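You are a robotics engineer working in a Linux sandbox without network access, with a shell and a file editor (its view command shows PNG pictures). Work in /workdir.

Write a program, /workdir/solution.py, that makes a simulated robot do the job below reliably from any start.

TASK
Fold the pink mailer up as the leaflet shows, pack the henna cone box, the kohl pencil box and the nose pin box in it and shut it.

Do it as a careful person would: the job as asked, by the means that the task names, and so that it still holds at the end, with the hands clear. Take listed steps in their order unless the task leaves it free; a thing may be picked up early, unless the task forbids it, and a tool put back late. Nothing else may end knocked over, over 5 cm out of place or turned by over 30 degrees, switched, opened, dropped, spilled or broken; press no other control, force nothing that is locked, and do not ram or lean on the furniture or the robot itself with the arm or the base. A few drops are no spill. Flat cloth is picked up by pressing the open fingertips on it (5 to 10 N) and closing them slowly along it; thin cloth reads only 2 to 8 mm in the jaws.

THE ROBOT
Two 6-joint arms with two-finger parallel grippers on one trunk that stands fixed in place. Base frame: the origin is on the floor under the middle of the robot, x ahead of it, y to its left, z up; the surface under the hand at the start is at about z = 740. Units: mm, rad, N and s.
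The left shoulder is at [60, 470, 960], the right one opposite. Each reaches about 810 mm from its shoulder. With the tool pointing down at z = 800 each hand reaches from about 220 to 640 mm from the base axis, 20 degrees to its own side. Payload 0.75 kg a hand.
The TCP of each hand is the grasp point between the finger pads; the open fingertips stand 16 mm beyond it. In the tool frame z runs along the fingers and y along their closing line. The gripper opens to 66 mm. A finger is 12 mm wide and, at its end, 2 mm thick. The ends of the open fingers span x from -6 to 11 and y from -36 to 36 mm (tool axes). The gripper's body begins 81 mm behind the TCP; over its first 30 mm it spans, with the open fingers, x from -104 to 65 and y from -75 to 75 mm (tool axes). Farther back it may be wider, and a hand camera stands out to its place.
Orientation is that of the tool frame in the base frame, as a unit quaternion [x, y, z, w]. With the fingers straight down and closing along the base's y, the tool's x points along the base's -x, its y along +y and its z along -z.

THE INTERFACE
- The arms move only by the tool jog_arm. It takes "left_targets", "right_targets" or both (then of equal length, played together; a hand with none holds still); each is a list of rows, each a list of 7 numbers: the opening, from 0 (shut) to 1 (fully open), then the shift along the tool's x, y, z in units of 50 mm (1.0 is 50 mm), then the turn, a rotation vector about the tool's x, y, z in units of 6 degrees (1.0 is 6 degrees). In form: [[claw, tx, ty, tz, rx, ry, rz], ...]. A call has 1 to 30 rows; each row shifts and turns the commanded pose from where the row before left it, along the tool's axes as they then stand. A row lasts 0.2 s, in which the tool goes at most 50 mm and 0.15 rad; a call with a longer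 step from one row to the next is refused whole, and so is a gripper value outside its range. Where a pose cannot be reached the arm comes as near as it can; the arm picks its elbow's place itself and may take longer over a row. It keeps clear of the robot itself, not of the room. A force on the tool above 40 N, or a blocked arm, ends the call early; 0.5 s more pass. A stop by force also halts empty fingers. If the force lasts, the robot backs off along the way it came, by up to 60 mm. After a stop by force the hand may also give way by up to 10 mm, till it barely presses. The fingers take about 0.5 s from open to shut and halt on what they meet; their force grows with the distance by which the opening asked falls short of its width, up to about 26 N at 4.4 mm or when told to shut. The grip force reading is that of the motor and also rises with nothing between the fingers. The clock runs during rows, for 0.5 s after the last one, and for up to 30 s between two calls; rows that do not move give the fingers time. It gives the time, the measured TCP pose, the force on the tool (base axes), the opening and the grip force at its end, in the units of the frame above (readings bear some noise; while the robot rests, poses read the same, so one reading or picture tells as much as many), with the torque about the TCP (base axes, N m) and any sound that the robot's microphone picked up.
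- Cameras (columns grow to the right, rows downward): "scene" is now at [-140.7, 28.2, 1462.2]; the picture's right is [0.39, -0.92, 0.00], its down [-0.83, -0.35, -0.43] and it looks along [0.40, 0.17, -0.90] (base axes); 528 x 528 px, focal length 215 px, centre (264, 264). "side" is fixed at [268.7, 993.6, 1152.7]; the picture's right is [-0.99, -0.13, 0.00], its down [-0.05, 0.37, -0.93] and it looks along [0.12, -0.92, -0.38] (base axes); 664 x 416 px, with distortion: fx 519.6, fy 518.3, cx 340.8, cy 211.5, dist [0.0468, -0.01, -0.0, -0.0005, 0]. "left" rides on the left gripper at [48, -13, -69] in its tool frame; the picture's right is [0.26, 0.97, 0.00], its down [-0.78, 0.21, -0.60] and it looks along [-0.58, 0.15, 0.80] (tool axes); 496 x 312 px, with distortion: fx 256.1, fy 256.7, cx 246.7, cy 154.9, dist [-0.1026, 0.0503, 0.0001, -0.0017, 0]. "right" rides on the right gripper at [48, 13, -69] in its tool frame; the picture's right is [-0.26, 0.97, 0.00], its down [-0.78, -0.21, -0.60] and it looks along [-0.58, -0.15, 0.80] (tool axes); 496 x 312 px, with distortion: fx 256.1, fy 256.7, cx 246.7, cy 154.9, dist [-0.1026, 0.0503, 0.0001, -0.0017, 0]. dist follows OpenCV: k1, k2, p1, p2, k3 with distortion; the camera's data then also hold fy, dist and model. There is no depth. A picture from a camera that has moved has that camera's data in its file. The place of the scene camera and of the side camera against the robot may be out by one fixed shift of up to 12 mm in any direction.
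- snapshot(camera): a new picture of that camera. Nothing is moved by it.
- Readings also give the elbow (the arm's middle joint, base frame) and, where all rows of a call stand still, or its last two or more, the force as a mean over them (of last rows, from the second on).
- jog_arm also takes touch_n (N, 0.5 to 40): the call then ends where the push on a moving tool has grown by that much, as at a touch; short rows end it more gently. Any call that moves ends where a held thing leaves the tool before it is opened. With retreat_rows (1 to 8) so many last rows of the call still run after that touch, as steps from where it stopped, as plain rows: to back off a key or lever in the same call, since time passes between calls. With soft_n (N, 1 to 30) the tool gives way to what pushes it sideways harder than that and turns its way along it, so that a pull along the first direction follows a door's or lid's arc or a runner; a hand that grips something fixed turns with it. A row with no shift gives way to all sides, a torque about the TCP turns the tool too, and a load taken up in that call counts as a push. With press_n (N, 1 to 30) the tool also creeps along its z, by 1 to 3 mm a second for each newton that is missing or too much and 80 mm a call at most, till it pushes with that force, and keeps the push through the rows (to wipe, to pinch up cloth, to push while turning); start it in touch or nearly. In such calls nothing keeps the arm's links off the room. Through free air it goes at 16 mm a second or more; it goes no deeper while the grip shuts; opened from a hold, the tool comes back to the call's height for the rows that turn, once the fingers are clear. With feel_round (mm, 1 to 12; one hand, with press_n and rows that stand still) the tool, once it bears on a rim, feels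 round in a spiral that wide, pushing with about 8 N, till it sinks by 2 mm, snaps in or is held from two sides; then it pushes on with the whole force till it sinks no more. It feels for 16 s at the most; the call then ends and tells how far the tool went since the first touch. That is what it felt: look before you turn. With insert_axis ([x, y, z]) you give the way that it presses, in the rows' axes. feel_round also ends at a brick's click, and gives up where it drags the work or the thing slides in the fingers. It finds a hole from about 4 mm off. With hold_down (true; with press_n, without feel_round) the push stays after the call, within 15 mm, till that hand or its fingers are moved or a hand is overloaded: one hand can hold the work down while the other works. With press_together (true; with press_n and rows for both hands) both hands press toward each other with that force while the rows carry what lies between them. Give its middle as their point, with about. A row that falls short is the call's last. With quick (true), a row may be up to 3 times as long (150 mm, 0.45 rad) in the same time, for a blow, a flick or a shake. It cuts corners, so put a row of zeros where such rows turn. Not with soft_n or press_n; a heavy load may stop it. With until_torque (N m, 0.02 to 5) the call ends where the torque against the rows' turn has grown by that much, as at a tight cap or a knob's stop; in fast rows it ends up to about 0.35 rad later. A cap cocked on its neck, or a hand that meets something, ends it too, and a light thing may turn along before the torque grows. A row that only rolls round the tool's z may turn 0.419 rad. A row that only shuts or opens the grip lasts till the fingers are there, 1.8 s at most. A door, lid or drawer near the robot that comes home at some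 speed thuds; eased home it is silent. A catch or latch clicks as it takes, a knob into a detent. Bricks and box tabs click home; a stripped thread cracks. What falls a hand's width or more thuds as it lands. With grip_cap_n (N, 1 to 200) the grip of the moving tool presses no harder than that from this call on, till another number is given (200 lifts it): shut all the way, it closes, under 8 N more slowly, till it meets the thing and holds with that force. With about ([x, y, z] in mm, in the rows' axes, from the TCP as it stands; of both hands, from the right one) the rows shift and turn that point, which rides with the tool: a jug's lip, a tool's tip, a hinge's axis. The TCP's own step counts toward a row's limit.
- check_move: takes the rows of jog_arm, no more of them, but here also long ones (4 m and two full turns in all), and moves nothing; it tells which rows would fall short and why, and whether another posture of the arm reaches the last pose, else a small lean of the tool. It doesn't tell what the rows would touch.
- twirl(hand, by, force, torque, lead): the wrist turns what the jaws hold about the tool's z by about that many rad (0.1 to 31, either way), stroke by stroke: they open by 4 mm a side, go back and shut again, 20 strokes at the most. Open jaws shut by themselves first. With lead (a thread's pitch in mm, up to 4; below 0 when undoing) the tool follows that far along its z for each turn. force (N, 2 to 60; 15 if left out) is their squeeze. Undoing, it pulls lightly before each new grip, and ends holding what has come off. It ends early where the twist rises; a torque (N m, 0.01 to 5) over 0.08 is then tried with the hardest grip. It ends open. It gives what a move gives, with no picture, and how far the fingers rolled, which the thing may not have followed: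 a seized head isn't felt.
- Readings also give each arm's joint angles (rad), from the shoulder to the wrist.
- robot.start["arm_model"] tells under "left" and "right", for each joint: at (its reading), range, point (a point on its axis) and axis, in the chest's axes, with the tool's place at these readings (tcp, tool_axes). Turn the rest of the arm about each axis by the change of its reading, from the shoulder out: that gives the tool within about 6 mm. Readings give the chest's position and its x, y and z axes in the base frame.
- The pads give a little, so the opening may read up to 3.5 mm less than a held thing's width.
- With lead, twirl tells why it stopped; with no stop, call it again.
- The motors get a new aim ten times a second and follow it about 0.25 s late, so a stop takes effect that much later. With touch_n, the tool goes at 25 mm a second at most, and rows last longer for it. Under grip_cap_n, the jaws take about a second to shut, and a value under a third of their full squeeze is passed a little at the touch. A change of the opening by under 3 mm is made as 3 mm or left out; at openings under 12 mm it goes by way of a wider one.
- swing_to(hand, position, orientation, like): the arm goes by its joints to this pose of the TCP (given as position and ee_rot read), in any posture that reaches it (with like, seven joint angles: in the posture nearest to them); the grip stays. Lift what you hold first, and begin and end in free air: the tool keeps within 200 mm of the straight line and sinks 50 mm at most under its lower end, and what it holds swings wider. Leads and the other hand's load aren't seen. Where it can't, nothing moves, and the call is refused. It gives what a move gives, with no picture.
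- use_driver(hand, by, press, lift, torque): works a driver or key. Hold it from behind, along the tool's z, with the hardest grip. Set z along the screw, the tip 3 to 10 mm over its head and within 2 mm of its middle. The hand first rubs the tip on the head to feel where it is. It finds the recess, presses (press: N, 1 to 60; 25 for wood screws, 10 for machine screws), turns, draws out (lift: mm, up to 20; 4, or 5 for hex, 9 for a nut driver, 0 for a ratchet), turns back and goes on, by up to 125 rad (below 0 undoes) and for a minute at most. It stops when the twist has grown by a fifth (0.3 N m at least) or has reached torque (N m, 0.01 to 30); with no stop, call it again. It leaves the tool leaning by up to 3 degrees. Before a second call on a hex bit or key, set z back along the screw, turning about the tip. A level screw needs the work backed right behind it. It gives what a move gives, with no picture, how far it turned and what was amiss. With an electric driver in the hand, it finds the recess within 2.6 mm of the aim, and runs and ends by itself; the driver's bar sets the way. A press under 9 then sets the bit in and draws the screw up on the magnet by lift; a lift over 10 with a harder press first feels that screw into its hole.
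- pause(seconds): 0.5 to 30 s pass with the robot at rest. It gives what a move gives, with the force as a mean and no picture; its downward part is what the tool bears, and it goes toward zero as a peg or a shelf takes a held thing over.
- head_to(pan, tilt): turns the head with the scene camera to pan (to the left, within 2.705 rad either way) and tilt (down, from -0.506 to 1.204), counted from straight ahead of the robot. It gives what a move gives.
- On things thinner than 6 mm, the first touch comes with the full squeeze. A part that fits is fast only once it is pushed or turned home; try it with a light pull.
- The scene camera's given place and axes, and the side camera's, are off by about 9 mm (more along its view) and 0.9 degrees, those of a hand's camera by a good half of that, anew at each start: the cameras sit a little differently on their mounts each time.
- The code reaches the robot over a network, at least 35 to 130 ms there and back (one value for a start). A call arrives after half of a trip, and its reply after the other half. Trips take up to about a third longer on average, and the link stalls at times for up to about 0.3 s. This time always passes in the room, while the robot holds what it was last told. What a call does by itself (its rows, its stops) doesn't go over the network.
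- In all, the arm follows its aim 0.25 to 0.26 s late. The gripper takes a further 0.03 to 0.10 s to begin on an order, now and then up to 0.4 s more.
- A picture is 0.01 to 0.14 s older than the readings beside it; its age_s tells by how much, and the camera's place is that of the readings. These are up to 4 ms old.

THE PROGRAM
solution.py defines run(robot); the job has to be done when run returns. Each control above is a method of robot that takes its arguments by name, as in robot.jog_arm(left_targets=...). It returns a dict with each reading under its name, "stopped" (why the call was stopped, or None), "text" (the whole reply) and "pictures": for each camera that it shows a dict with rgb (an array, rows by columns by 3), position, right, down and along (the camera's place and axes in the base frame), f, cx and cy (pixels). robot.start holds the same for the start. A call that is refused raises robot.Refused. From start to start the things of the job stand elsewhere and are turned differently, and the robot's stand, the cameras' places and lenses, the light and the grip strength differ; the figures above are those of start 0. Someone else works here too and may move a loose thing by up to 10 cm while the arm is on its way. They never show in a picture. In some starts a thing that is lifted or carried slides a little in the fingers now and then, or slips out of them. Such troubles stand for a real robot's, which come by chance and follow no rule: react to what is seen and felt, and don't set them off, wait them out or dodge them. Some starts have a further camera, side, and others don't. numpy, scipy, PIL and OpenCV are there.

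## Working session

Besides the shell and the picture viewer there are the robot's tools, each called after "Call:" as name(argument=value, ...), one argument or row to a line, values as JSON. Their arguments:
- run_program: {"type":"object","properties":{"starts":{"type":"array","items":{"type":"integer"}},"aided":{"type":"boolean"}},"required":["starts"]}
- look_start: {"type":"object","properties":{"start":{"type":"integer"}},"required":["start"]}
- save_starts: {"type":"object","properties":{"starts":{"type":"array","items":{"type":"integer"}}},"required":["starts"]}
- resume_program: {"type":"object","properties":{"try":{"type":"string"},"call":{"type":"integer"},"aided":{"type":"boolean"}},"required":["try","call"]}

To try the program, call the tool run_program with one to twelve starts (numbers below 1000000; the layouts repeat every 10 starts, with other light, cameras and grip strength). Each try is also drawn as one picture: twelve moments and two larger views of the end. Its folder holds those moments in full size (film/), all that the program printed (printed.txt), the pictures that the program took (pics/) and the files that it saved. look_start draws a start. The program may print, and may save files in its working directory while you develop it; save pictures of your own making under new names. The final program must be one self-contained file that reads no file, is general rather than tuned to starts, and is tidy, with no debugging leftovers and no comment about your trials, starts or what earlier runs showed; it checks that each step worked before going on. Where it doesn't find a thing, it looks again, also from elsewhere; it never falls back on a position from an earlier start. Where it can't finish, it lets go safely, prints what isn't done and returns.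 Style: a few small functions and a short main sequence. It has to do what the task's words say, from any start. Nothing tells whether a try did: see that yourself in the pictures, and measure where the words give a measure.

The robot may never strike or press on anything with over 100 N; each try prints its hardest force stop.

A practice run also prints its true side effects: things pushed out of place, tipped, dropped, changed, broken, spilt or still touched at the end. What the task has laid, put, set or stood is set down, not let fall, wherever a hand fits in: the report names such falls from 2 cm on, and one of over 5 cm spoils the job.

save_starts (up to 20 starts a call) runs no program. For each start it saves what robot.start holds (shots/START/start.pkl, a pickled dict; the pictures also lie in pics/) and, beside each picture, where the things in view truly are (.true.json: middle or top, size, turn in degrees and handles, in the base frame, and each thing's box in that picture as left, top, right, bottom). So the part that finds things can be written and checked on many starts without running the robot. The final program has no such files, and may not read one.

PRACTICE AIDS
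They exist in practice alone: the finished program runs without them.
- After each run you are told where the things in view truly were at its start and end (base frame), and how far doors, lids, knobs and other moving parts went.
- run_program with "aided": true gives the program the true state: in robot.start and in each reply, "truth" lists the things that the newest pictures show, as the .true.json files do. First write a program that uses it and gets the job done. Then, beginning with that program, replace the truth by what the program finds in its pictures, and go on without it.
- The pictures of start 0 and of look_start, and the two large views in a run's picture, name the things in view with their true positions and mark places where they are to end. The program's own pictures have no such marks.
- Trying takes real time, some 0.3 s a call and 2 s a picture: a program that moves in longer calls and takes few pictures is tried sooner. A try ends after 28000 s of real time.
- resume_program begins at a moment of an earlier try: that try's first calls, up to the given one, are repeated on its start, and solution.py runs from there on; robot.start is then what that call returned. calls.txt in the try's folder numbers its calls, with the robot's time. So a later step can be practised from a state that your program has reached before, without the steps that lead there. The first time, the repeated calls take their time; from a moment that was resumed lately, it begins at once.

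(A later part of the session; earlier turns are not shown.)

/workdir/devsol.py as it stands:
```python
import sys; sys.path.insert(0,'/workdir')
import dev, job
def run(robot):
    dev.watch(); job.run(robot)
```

```bash
cd /workdir && wc -l core.py boxes.py job.py dev.py devsol.py && cat core.py
```

```text
  764 core.py
   61 boxes.py
  852 job.py
   82 dev.py
    4 devsol.py
 1763 total
import contextlib
import itertools
import re
import traceback  # dbg

import cv2
import numpy as np
from scipy.ndimage import map_coordinates
from scipy.optimize import least_squares
from scipy.spatial.transform import Rotation

TABLE = 740.0
CARD = 3.0
JAW = 66.0
TIP = np.array([3.7, 0.0, 16.0])        # middle of the fingertips in the tool frame
SIDE = {'left': 1, 'right': -1}


class Failed(Exception):
    """A step could not be done."""


class Stopped(Failed):
    """A move was cut short."""


class Slipped(Stopped):
    """What was held left the fingers, in this row of the move."""


# ---------------------------------------------------------------- geometry

def unit(a):
    return np.asarray(a, float) / np.linalg.norm(a)


def spin(vector):
    return cv2.Rodrigues(np.asarray(vector, float))[0]


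def turn(axis, degrees):
    return spin(unit(axis) * np.radians(degrees))


def rotvec(R):
    return Rotation.from_matrix(R).as_rotvec()


def frame(R=np.eye(3), p=(0, 0, 0)):
    T = np.eye(4)
    T[:3, :3], T[:3, 3] = R, p
    return T


def flat(x, y, yaw, z=TABLE):
    return frame(turn((0, 0, 1), yaw), (x, y, z))


def heading(T):
    return np.degrees(np.arctan2(T[1, 0], T[0, 0]))


def carry(T, points):
    return np.asarray(points, float) @ T[:3, :3].T + T[:3, 3]


def nudge(T, x):
    """T shifted by x[:3] and turned by x[3:] (mm at an arm of 200 mm)."""
    return frame(spin(x[3:6] / 200) @ T[:3, :3], T[:3, 3] + x[:3])


def squared(columns):
    U, _, V = np.linalg.svd(np.array(columns, float).T)
    return U @ V


def between(A, B, t):
    R = spin(rotvec(B[:3, :3] @ A[:3, :3].T) * t) @ A[:3, :3]
    return frame(R, A[:3, 3] * (1 - t) + B[:3, 3] * t)


def apart(A, B):
    return np.linalg.norm(A[:3, 3] - B[:3, 3]), np.linalg.norm(rotvec(A[:3, :3] @ B[:3, :3].T))


def above(T, height):
    return frame(p=(0, 0, height)) @ T


def near(A, B, length):
    return apart(A, B)[0] < length and apart(A, B)[1] < length / 170


HOME = flat(370, 15, 0)                 # where the mailer is worked on


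# ---------------------------------------------------------------- arms

class Arm:
    """One arm: its kinematics, its measured faults and the state of its command."""
    JOINTS = [0, 1, 3, 4, 5, 6]
    LAG = np.array([[-2.5, -5.5, -13, -3, -5.5, -2], [2.5, 0, 2.5, 3, 4.5, 2]]) / 1000
    GIVE = np.array([60, 30, 25, 45, 35, 60]) / 1000
    STIFFNESS = np.array([110, 300, 330, 80, 160, 15]) * 1000.0

    def __init__(self, name, start):
        model, chest = start['arm_model'][name], np.array([0, 0, 960.0])
        self.name, self.side = name, SIDE[name]
        self.zero = np.array(model['at'])[self.JOINTS]
        self.range = np.array(model['range'])[self.JOINTS]
        self.pivots = np.array(model['point'])[self.JOINTS] + chest
        self.axes = np.array([unit(a) for a in np.array(model['axis'])[self.JOINTS]])
        self.rest = frame(squared(model['tool_axes']), model['tcp'] + chest)
        self.offset = np.zeros(6)           # true joint angles less their readings
        self.mount = None                   # the camera in the tool frame
        self.command = self.zero.copy()     # joint angles last commanded
        self.goal = self.zero.copy()        # joint readings last aimed at
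        self.sense = np.zeros(6)            # way in which each joint last moved
        self.load = np.zeros(6)             # what is commanded on top, to push
        self.lag = self.LAG.copy()          # how far each joint trails, going back and going on
        self.run = np.zeros(6)              # how far each joint has gone since it last turned back
        self.opening = JAW
        self.pinned = None                  # where the fingertips hold the mailer down
        self.read(start)

    def read(self, reply):
        self.q = np.array(reply[self.name + '_joint angles'])[self.JOINTS]
        self.gap = reply[self.name + '_finger_gap']
        self.force = np.array(reply[self.name + '_wrist_force'])

    def forward(self, q):
        """Tool frame and Jacobian at these joint angles."""
        R, t, axes, pivots = np.eye(3), np.zeros(3), [], []
        for axis, pivot, angle in zip(self.axes, self.pivots, q - self.zero):
            axes.append(R @ axis)
            pivots.append(R @ pivot + t)
            R = R @ spin(axis * angle)
            t = pivots[-1] - R @ pivot
        T = frame(R, t) @ self.rest
        return T, np.vstack([np.cross(axes, T[:3, 3] - pivots).T, 200 * np.transpose(axes)])

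    def tool(self, q):
        return self.forward(q + self.offset)[0]

    def tip(self, q=None):
        """True frame of the fingertips."""
        return self.tool(self.q if q is None else q) @ frame(p=TIP)

    def solve(self, tip, q, anew=0):
        """Joint readings near q that bring the fingertips to this frame, or None.

        With anew (1 or -1), the wrist is bent that way, whatever posture q leads to."""
        want, q = tip @ frame(p=-TIP), q + self.offset
        for _ in range(80):
            T, J = self.forward(q)
            miss = np.r_[want[:3, 3] - T[:3, 3], 200 * rotvec(want[:3, :3] @ T[:3, :3].T)]
            if np.linalg.norm(miss) < 0.02:
                break
            step = np.linalg.solve(J.T @ J + 9 * np.eye(6), J.T @ miss)
            q = q + step * min(1, 0.3 / np.abs(step).max())
        else:
            return None
        if anew:
            if q[4] * anew < 0:
                q = q * [1, 1, 1, 1, -1, 1] + [0, 0, 0, np.pi, 0, np.pi]
            q = (q + np.pi) % (2 * np.pi) - np.pi
        q = q - self.offset
        low = self.range[:, 0] + [0.05, 0.05, 0.25, 0.05, 0.05, 0.05]
        return q if np.all((q > low) & (q < self.range[:, 1] - 0.05)) else None

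    def swing(self, tip):
        """Joint readings, one set a row, that lead to this frame by an even turn of all joints."""
        end = self.solve(tip, self.goal, anew=True)
        if end is None:
            raise Failed(f'the {self.name} hand cannot reach {tip[:3, 3].round()}')
        count = int(np.max(np.abs(end - self.goal) / [0.06, 0.06, 0.07, 0.1, 0.1, 0.12])) + 1
        return [self.goal + (end - self.goal) * k / count for k in range(1, count + 1)]

    def follow(self, tip):
        q = self.solve(tip, self.goal)
        if q is None:
            raise Failed(f'the {self.name} hand cannot reach {tip[:3, 3].round()}')
        return q

    def pressing(self, tip, force, point=None):
        """The frame to aim at so that the fingers, held up at this frame, push with that force."""
        q = self.follow(tip)
        tool, J = self.forward(q + self.offset)
        lever = (tip[:3, 3] if point is None else point) - tool[:3, 3]
        return self.tip(q + J.T @ np.r_[force, np.cross(lever, force) / 200] / self.STIFFNESS)

    def aim(self, q):
        """Command the joints to q, with their friction and sag allowed for; gives the tool's step."""
        step = np.where(np.abs(q - self.goal) > 3e-4, q - self.goal, 0)
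        self.run = np.where(step * self.sense < 0, 0, self.run) + np.abs(step)
        self.sense = np.where(step, np.sign(step), self.sense)
        self.goal = self.goal + step
        wrist = carry(self.forward(self.goal)[0], (0, 0, -200)) - self.pivots[1]
        back, on = self.lag - np.outer([1, 0], [0, 8.8e-5 * np.hypot(*wrist[:2]), 0, 0, 0, 0])
        before = self.forward(self.command)[0]
        self.command = self.goal + (on + back) / 2 + self.sense * (on - back) / 2 + self.load
        return before, self.forward(self.command)[0]

    def rows(self, before, after, count):
        rows = []
        for k in range(count):
            step = np.linalg.inv(between(before, after, k / count)) @ between(before, after, (k + 1) / count)
            rows.append([self.opening / JAW, *step[:3, 3] / 50, *rotvec(step[:3, :3]) / np.radians(6)])
        return np.array(rows).tolist()

    def learn(self):
        """After a move through free air, take what the joints lack of their goal as lag."""
        for lag, sense in zip(self.lag, (-1, 1)):
            lag += 0.25 * np.clip(self.goal - self.q, -0.006, 0.006) * (self.sense == sense) * (self.run > 0.02)
        self.run[:] = 0

    def trim(self):
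        """Set the command to make up for what the joints lack of their goal."""
        miss = self.goal - self.q
        self.load = self.load + np.where(miss * self.sense > 0, miss, 0)
        self.sense = np.where(np.abs(miss) > 0.002, np.sign(miss), self.sense)

    def lose_command(self):
        """After a stop, the command lies where the arm has got to."""
        self.command, self.goal, self.sense = self.q.copy(), self.q.copy(), np.zeros(6)


class Rig:
    """The robot with its two arms, and what it knows of the things."""

    def __init__(self, robot):
        self.robot = robot
        self.left, self.right = self.arms = [Arm(name, robot.start) for name in SIDE]
        self.clicked = self.carrying = False
        self.whites = {}                    # the table's colour in each camera
        self.surveys = []                   # frames of the blank, each with the hands' sights of it
        self.head = None                    # true frame of the scene camera
        self.base = HOME                    # frame of the mailer's base
        self.angles = {}                    # its hinge angles, as expected
        self.fitted = {}                    # and as last seen
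        self.pictures = []                  # in these pictures
        self.places = {}                    # for each box, where it was left and which arm was there

    def other(self, arm):
        return self.left if arm is self.right else self.right

    def jog(self, rows, **options):
        self.reply = self.robot.jog_arm(**{arm.name + '_targets': r for arm, r in rows.items()}, **options)
        for arm in self.arms:
            arm.read(self.reply)
        self.clicked |= 'click' in self.reply['text']
        return self.reply['stopped']

    def play(self, rows, **options):
        count = max(len(r) for r in rows.values())
        for arm in rows:
            rows[arm] = rows[arm] + [[arm.opening / JAW] + [0] * 6] * (count - len(rows[arm]))
        for k in range(0, count, 30):
            stopped = self.jog({arm: r[k:k + 30] for arm, r in rows.items()}, **options)
            short = [arm for arm in rows if f'{arm.name} hand out of reach' in self.reply['text']]
            for arm in rows if short else ():
                arm.lose_command()
            if stopped:
                self.recover({arm: arm.goal for arm in self.arms if arm not in rows})
            if 'held thing left' in (stopped or ''):
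                raise Slipped(k + int(re.search(r'row (\d+)', stopped + ' row 30')[1]))
            if stopped or short:
                raise Stopped(f"a move was cut short: {stopped or 'out of reach'}")

    def recover(self, goals):
        """A stop leaves both commands where the arms are; a hand that was at rest takes up its own again."""
        for attempt in range(4):
            rows = {}
            for arm in self.arms:
                arm.lose_command()
            if not goals or attempt == 3:
                return
            self.step(rows, goals, pace=8)
            if not self.jog(rows):
                return

    def step(self, rows, goals, pace=48):
        """Add the rows that take the arms to these joint angles together, by pace mm a row at most."""
        steps = {arm: arm.aim(q) for arm, q in goals.items()}
        count = int(max(max(length / pace, angle / 0.14) for length, angle in (apart(*s) for s in steps.values()))) + 1
        for arm, step in steps.items():
            rows.setdefault(arm, []).extend(arm.rows(*step, count))

    def move(self, ways, pace=30, free=True, exact=False, loaded=False):
        """Take the arms through their lists of fingertip frames together, by pace mm a row.

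        A frame may come paired with the opening that the fingers take on the way to it."""
        rows, ends, here = {}, [], {arm: arm.tip(arm.goal) for arm in ways}
        for arm in () if loaded else ways:
            arm.load = np.zeros(6)
        for k in range(max(len(way) for way in ways.values())):
            there = {arm: way[min(k, len(way) - 1)] for arm, way in ways.items()}
            for arm in ways:
                if isinstance(there[arm], tuple):
                    there[arm], arm.opening = there[arm]
            spans = [apart(here[arm], there[arm]) for arm in ways]
            count = int(max(max(length / pace, angle / min(0.1, pace / 100)) for length, angle in spans)) + 1
            for t in np.arange(1, count + 1) / count:
                self.step(rows, {arm: arm.follow(between(here[arm], there[arm], t)) for arm in ways}, min(48, 1.5 * pace))
            here = there
            ends.append(len(rows[arm]))
        try:
            self.play(rows)
        except Slipped as slip:
            print('slip', slip)  # dbg
            if self.carrying:
                raise
            done = min(int(np.searchsorted(ends, slip.args[0])), len(ends) - 1)
            return self.move({arm: way[min(done, len(way) - 1):] for arm, way in ways.items()}, pace, False, exact, loaded)
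        for arm in ways if free else ():
            arm.learn()
        for _ in range(2 if exact else 0):
            off = [arm for arm in ways if apart(arm.tip(), here[arm])[0] > 1.2]
            for arm in off:
                arm.trim()
            if off:
                self.settle({arm: arm.goal for arm in off})

    def settle(self, goals, pace=48):
        """Command the arms anew to joint angles close by."""
        rows = {}
        self.step(rows, goals, pace)
        try:
            self.play(rows)
        except Slipped:
            if self.carrying:
                raise
            self.settle(goals, pace)

    def push(self, arm, way, pace=8, stride=2, settle=0):
        """Move against springy card, making up on the way for what the joints give under its load."""
        for part in [way[k:k + stride] for k in range(0, len(way), stride)] + [way[-1:]] * settle:
            self.move({arm: part}, pace, free=False, loaded=True)
            arm.load = np.clip(arm.load + arm.goal - arm.q, -arm.GIVE, arm.GIVE)

    def bear(self, arm, force):
        """Push with the fingertips where they are."""
        tool, J = arm.forward(arm.goal + arm.offset)
        lever = arm.tip(arm.goal)[:3, 3] - tool[:3, 3]
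        arm.load = J.T @ np.r_[force, np.cross(lever, force) / 200] / arm.STIFFNESS
        arm.sense = np.where(np.abs(arm.load) > 0.002, np.sign(arm.load), arm.sense)
        self.settle({arm: arm.goal}, pace=4)

    def jump(self, arm, tip, wrist=1):
        """Swing the arm to this frame; its command is then known exactly."""
        q = arm.solve(tip, arm.goal, anew=wrist)
        tool = arm.forward(q)[0]
        arm.read(self.robot.swing_to(hand=arm.name, position=tool[:3, 3].tolist(), like=np.insert(q, 2, 0).tolist(),
< truncated lines 361-482 >
...np.linspace(3, 38, 12):
            far, near = np.array([-0.358, s * 0.098, -1]), np.array([0.208, s * 0.416, -1])
            edges.append([(-0.88, s * gap / 2, 16) + d * far, far, (-3, 0, 0)])
            edges.append([(8.71, s * (gap / 2 + 2.71), 16) + d * near, near, (0, 3 * s, 0)])
        edges += [[(x, s * gap / 2, 16), (1, 0, 0), (0, 0, 3)] for x in np.linspace(1, 6.7, 6)]
    return np.array(edges, float).transpose(1, 0, 2)


def find_mount(pictures, nominal, gap):
    """The camera's frame on the hand, from the outline of the open fingers."""
    picture, edges = pictures[0], finger_edges(gap)
    dark = -np.max([p.light for p in pictures], axis=0)
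    soft = cv2.GaussianBlur(np.clip(dark, -110, -60), (0, 0), 2)
    shifts = np.array(list(itertools.product(np.arange(-15, 15.1, 1.5), repeat=3)))
    at, normal = picture.pixels(edges[0] - shifts[:, None], nominal), picture.normals(*edges, nominal)[1]
    score = np.nansum(sample(soft, at - 4 * normal) - sample(soft, at + 4 * normal), axis=1)
    x = np.r_[shifts[score.argmax()], 0, 0, 0]
    for reach in (8, 4, 2, 2):
        at, normal = picture.normals(*edges, nudge(nominal, x))
        found, size = steps_across(dark, at, normal, reach, 1.5)
        x = least_squares(lambda x: np.r_[
            ((picture.pixels(edges[0], nudge(nominal, x)) - found) * normal).sum(1)[size > 30] / 0.3,
            x[:3] / 5, x[3:] / 1.2], x, loss='soft_l1').x
    return nudge(nominal, x)


# ---------------------------------------------------------------- the mailer

def mailer_panels():
    """Name: (parent, point on the hinge, axis, outline), on the flat blank with x towards the lid."""
    def both_sides(*half):
        return np.array([(u, -v) for u, v in half] + [*half[::-1]])
    panels = {'base': (None, (0, 0), (1, 0), both_sides((-56.5, 98.3), (56.5, 98.3))),
              'front': ('base', (-56.5, 0), (0, 1), both_sides((-119.6, 94.9), (-56.5, 94.9))),
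              'back': ('base', (56.5, 0), (0, -1), both_sides((56.5, 94.9), (119.6, 94.9))),
              'lid': ('back', (119.6, 0), (0, -1), both_sides((119.6, 87.5), (229.2, 87.5))),
              'flap': ('lid', (229.2, 0), (0, -1), both_sides((229.2, 82.3), (269.7, 81.9), (278.9, 75.3), (285, 67.6)))}
    ear = np.array([(60, 94.9), (117.7, 94.9), (116, 122.5), (101.9, 147.7), (60, 147.7)])
    for name, parent, v, outline in (
            ('outer', 'base', 98.3, [(-58.1, 98.3), (58.1, 98.3), (58.1, 161.4), (-58.1, 161.4)]),
            ('top', 'outer', 161.4, [(-55, 161.4), (55, 161.4), (54, 168), (-54, 168)]),
            ('inner', 'top', 168, [(-54, 168), (54, 168), (51, 230.2), (-51, 230.2)]),
            ('front ear', 'front', 94.9, (ear * [-1, 1])[::-1]), ('back ear', 'back', 94.9, ear),
            ('wing', 'lid', 86.9, [(122, 86.9), (222, 86.9), (203.7, 140.6), (170.6, 140.8), (164.6, 138.6),
                                   (143.3, 123.3), (128.2, 106.9)])):
        for s in (1, -1):
            panels[name, s] = (parent if parent in panels else (parent, s), (0, s * v), (s, 0),
                               (np.array(outline) * [1, s])[::s])
    return panels


def rim(outline):
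    """Points along a panel's outline, with the edge's direction and its outward side at each."""
    edges = []
    for a, b in zip(outline, np.roll(outline, -1, 0)):
        count, d = int(np.linalg.norm(b - a) / 5) + 1, unit(b - a)
        edges += [[(*(a + (b - a) * (k + 0.5) / count), CARD / 2), (*d, 0), (d[1], -d[0], 0)] for k in range(count)]
    return np.array(edges).transpose(1, 0, 2)


PANELS = mailer_panels()
HINGES = list(PANELS)[1:]
RIMS = {name: rim(panel[3]) for name, panel in PANELS.items()}


def folded(name, angles):
    """The frame that takes a panel from the flat blank to its place at these hinge angles."""
    parent, pivot, axis, _ = PANELS[name]
    if parent is None:
        return np.eye(4)
    R, pivot = turn((*axis, 0), angles.get(name, 0)), np.array([*pivot, CARD / 2])
    return folded(parent, angles) @ frame(R, pivot - R @ pivot)


def shadow(picture, base, angles):
    """Where the mailer shows in the picture."""
    mask = np.zeros(picture.pink.shape, np.float32)
    for name in PANELS:
        at = picture.pixels(carry(base @ folded(name, angles), RIMS[name][0])) - 0.5
        at = at[~np.isnan(at[:, 0])]
        if len(at) > 2:
            cv2.fillPoly(mask, [np.int32(at * 8)], 1, shift=3)
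    return mask


def silhouette(picture, base, angles, reach):
    """Points on the mailer's outline in the picture, the pixels at which they are found, their normals,
    and how the points move with the base's x, y and yaw and with each hinge."""
    frames, parts = {name: base @ folded(name, angles) for name in PANELS}, []
    for name, T in frames.items():
        points, along, outward = RIMS[name]
        eye = carry(np.linalg.inv(T), picture.place[:3, 3]) - points
        points = carry(T, points + np.outer(((eye * outward).sum(1) < 0) * np.sign(eye[:, 2]), (0, 0, CARD / 2)))
        rates = np.zeros((len(points), 3, 3 + len(HINGES)))
        rates[:, :2, :2], rates[:, :, 2] = np.eye(2), np.cross((0, 0, np.pi / 180), points - base[:3, 3])
        while name != 'base':
            parent, pivot, axis, _ = PANELS[name]
            lever = points - carry(frames[name], (*pivot, CARD / 2))
            rates[:, :, 3 + HINGES.index(name)] = np.cross(frames[name][:3, :2] @ np.radians(axis), lever)
            name = parent
        parts.append((points, along @ T[:3, :3].T, outward @ T[:3, :3].T, rates))
    points, along, outward, rates = map(np.concatenate, zip(*parts))
    (at, normal), mask = picture.normals(points, along, outward), shadow(picture, base, angles)
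    found, size = steps_across(picture.pink, at, normal, reach, 1.5, picture.lit)
    good = (size > 0.1) & (sample(mask, at + 2 * normal) + sample(mask, at + 5 * normal) < 0.1)
    good &= (sample(mask, at - 3 * normal) > 0.9) & (sample(picture.pink, found + 3 * normal) < 0.15)
    good &= sample(picture.clear, found) > 0.5
    return points[good], found[good], normal[good], rates[good]


def misses(picture, points, found, normal, place=None):
    return np.nan_to_num(((picture.pixels(points, place) - found) * normal).sum(1))


def fit_mailer(pictures, base, angles):
    """The base's frame and the hinge angles that fit the mailer's outline in the pictures.

    Hinges expected at 0 or 90 degrees are held there by the table or by other panels; the others spring."""
    x = first = np.array([*base[:2, 3], heading(base), *[angles.get(h, 0) for h in HINGES]])
    firm = np.r_[0.05, 0.05, 0.2, np.where(first[3:] % 90 == 0, 0.7, 0.1)] ** 2
    for reach in (18, 12, 8, 5, 3, 3):
        matrix, pull = np.diag(firm), firm * (first - x)
        for picture in pictures:
            coarse = np.linalg.norm(picture.place[:3, 3] - base[:3, 3]) / picture.data['f']
            points, found, normal, rates = silhouette(picture, flat(*x[:3]), dict(zip(HINGES, x[3:])), int(reach / coarse) + 2)
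            miss = misses(picture, points, found, normal)
            slope = np.stack([misses(picture, points + step, found, normal) - miss for step in np.eye(3)], 1)
            noise = 0.3 ** 2 + (slope ** 2).sum(1)
            J, weight = np.einsum('ni,nij->nj', slope, rates), 0.2 / (noise + (2.5 * miss / reach) ** 2)
            matrix, pull = matrix + (J.T * weight) @ J, pull - (J.T * weight) @ miss
        x = x + np.linalg.solve(matrix, pull)
    return flat(*x[:3]), dict(zip(HINGES, x[3:]))


def agreement(pictures, base, angles):
    """The area, in square cm, of pink less table in the pictures where the mailer should show."""
    return sum((shadow(p, base, angles) * p.votes()).sum()
               * (np.linalg.norm(p.place[:3, 3] - base[:3, 3]) / p.data['f']) ** 2 for p in pictures) / 100


def spot_mailer(picture, base, angles, yaws):
    """How well the mailer matches a picture of the scene at best, and where; it is turned from base by one of the yaws."""
    def grid(xs, ys):
        return np.stack(np.meshgrid(xs, ys, [TABLE + CARD], indexing='ij'), -1)[:, :, 0]
    places, tries = grid(range(100, 800, 4), range(-620, 680, 4)), []
    around = picture.pixels(grid(*(base[:2, 3:] + np.arange(-320, 321, 4))))
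    view = np.nan_to_num(sample(picture.votes(), picture.pixels(places)))
    for yaw in yaws:
        turned = base @ flat(0, 0, yaw, 0)
        shape = np.nan_to_num(sample(shadow(picture, turned, angles), around))
        score = cv2.filter2D(view, -1, shape, borderType=cv2.BORDER_CONSTANT) / shape.sum()
        tries.append((score.max(), frame(turned[:3, :3], places.reshape(-1, 3)[score.argmax()] - (0, 0, CARD))))
    return max(tries, key=lambda found: found[0])


def locate(rig, *other_angles):
    """Look for the mailer, folded as expected or else to the other angles; gives the frame of its base."""
    downward = [arm for arm in rig.arms if (arm.tool(arm.q) @ arm.mount)[2, 2] < -0.1]
    rig.pictures = pictures = [rig.look(arm) for arm in (None, *downward)]
    tries = []
    for angles in (rig.angles, *other_angles):
        for base in (rig.base, spot_mailer(pictures[0], rig.base, angles, range(-36, 37, 4))[1]):
            fit = fit_mailer(pictures, base, angles)
            tries.append((agreement(pictures, *fit) - 8 * bool(tries), fit))
    rig.base, rig.fitted = max(tries, key=lambda fit: fit[0])[1]
    return rig.base


def measure(rig, hinge):
    """The angle of a hinge in the last pictures, however far it is from the expected one."""
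    def score(angle):
        return agreement(rig.pictures, rig.base, {**rig.fitted, hinge: angle}) - 0.08 * abs(angle - rig.fitted[hinge])
    angles = rig.fitted[hinge] + np.arange(-120, 121, 10)
    best = max(angles[(angles > min(rig.fitted[hinge] - 1, -70 if hinge == 'lid' else -25)) & (angles < 160)], key=score)
    if best != rig.fitted[hinge]:
        rig.angles[hinge] = best
        rig.base, rig.fitted = fit_mailer(rig.pictures, rig.base, rig.angles)
    return rig.fitted[hinge]


# ---------------------------------------------------------------- calibration

def fit_camera(picture, blank, reaches, doubt):
    """Move the picture's camera till the flat blank's outline fits; gives the points that do."""
    first, x = picture.place, np.zeros(6)
    for reach in reaches:
        edges = silhouette(picture, blank, {}, reach)[:3]
        x = least_squares(lambda x: np.r_[misses(picture, *edges, nudge(first, x)), x / doubt],
                          x, loss='cauchy', f_scale=reach / 5, max_nfev=15).x
        picture.place = nudge(first, x)
    return [part[np.abs(misses(picture, *edges)) < 0.7] for part in edges]


def sight(arm, q, picture, blank):
    """The blank's outline in a hand's picture, however far the arm's readings are out."""
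    tries = []
    for first in (36, 24, 14):
        picture.place = arm.tool(q) @ arm.mount
        tries.append(fit_camera(picture, blank, (first, 14, 8, 5, 3), 20))
    points, found, normal = max(tries, key=lambda edges: len(edges[0]))
    return arm, q, picture, (carry(np.linalg.inv(blank), points), found, normal)


def calibrate(rig):
    """Fit the joint offsets of both arms to all their sights of the blank; gives its latest frame."""
    def placed(x):
        return [blank @ flat(*own, 0) for (blank, _), own in zip(rig.surveys, x[24:].reshape(-1, 3))]

    def residuals(x):
        own, out = dict(zip(rig.arms, x[:24].reshape(2, 12))), [x[24:] / 20]
        for blank, (_, sights) in zip(placed(x), rig.surveys):
            for arm, q, picture, edges in sights:
                camera = arm.forward(q + own[arm][:6] / 200)[0] @ nudge(arm.mount, own[arm][6:])
                out.append(misses(picture, *edges, np.linalg.inv(blank) @ camera) / 3)
        return np.concatenate(out + [own[arm] / [3, 3, 3, 8, 8, 8, 0.4, 0.4, 0.4, 1, 1, 1] for arm in rig.arms])

    x = least_squares(residuals, np.zeros(24 + 3 * len(rig.surveys)), loss='soft_l1', f_scale=0.5, max_nfev=30).x
    print('calibrate', x, [len(s[3][0]) for s in rig.surveys[-1][1]], residuals(x).std() * 3)  # dbg
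    for arm, own in zip(rig.arms, x[:24].reshape(2, 12)):
        arm.offset, arm.mount = own[:6] / 200, nudge(arm.mount, own[6:])
    return placed(x)[-1]


def parked(arm):
    return hand((330, 15 + arm.side * 270, 960), camera=(-0.3, arm.side, 0))


def park(rig, *arms):
    rig.swing({arm: parked(arm) for arm in arms or rig.arms})


def reachable(arm, tip):
    """The frame, drawn in towards the shoulder as far as is needed."""
    inward = unit([60 - tip[0, 3], 470 * arm.side - tip[1, 3], 0])
    for shift in range(0, 300, 15):
        moved = frame(tip[:3, :3], tip[:3, 3] + shift * inward)
        if arm.solve(moved, arm.goal, anew=True) is not None:
            return moved
    raise Failed('no view of the mailer is within reach')


def tour(rig, arm, blank):
    """Views of the blank from several postures of the arm."""
    s, views = arm.side, [(arm, arm.q, rig.look(arm))]
    for p, point, camera in (((70, 90 * s, 210), (-0.3, -0.2 * s, -1), (-1, 0, 0)),
                             ((-20, 170 * s, 130), (0, -1.0 * s, -1), (-1, 0, 0)),
                             ((30, 130 * s, 110), (0.4, -0.8 * s, -1), (0, 0, 1)),
                             ((0, 100 * s, 140), (0.4, 0, -1), (-1, 0, 0)),
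                             ((20, 120 * s, 110), (0, 0, -1), (-0.3, s, 0))):
        rig.swing({arm: reachable(arm, hand(carry(blank, p), point, camera))})
        views.append((arm, arm.q, rig.look(arm)))
    park(rig, arm)
    if arm.mount is None:
        nominal = np.mean([np.linalg.inv(arm.tool(q)) @ picture.place for _, q, picture in views], 0)
        arm.mount = find_mount([view[2] for view in views], frame(squared(nominal[:3, :3].T), nominal[:3, 3]), JAW)
    return views


def spot_blank(rig):
    """Rough frame of the flat blank, and the picture of the scene that shows it."""
    for aside in (0, 200, 0):
        rig.swing({arm: frame(p=(0, aside * arm.side, 0)) @ parked(arm) for arm in rig.arms})
        picture = rig.look()
        match, blank = spot_mailer(picture, HOME, {}, range(-180, 180, 3))
        if match > 0.45:
            return blank, picture
    raise Failed('the mailer is not to be seen')


def survey(rig):
    """Find the flat blank, and calibrate both arms and all cameras on it."""
    blank = spot_blank(rig)[0]
    for _ in range(4):
        before, views = blank, [view for arm in rig.arms for view in tour(rig, arm, blank)]
        blank, picture = spot_blank(rig)
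        if near(before, blank, 10):
            break
    else:
        raise Failed('the mailer does not lie still')
    rig.surveys.append((blank, [sight(*view, blank) for view in views]))
    rig.base = calibrate(rig)
    fit_camera(picture, rig.base, (8, 4, 3, 3), np.array([9, 9, 9, 3, 3, 3]))
    rig.head = picture.place


def get_ready(rig):
    for arm in rig.arms:
        rig.jump(arm, parked(arm))
    rig.robot.head_to(pan=0.0, tilt=1.0)
    survey(rig)
```

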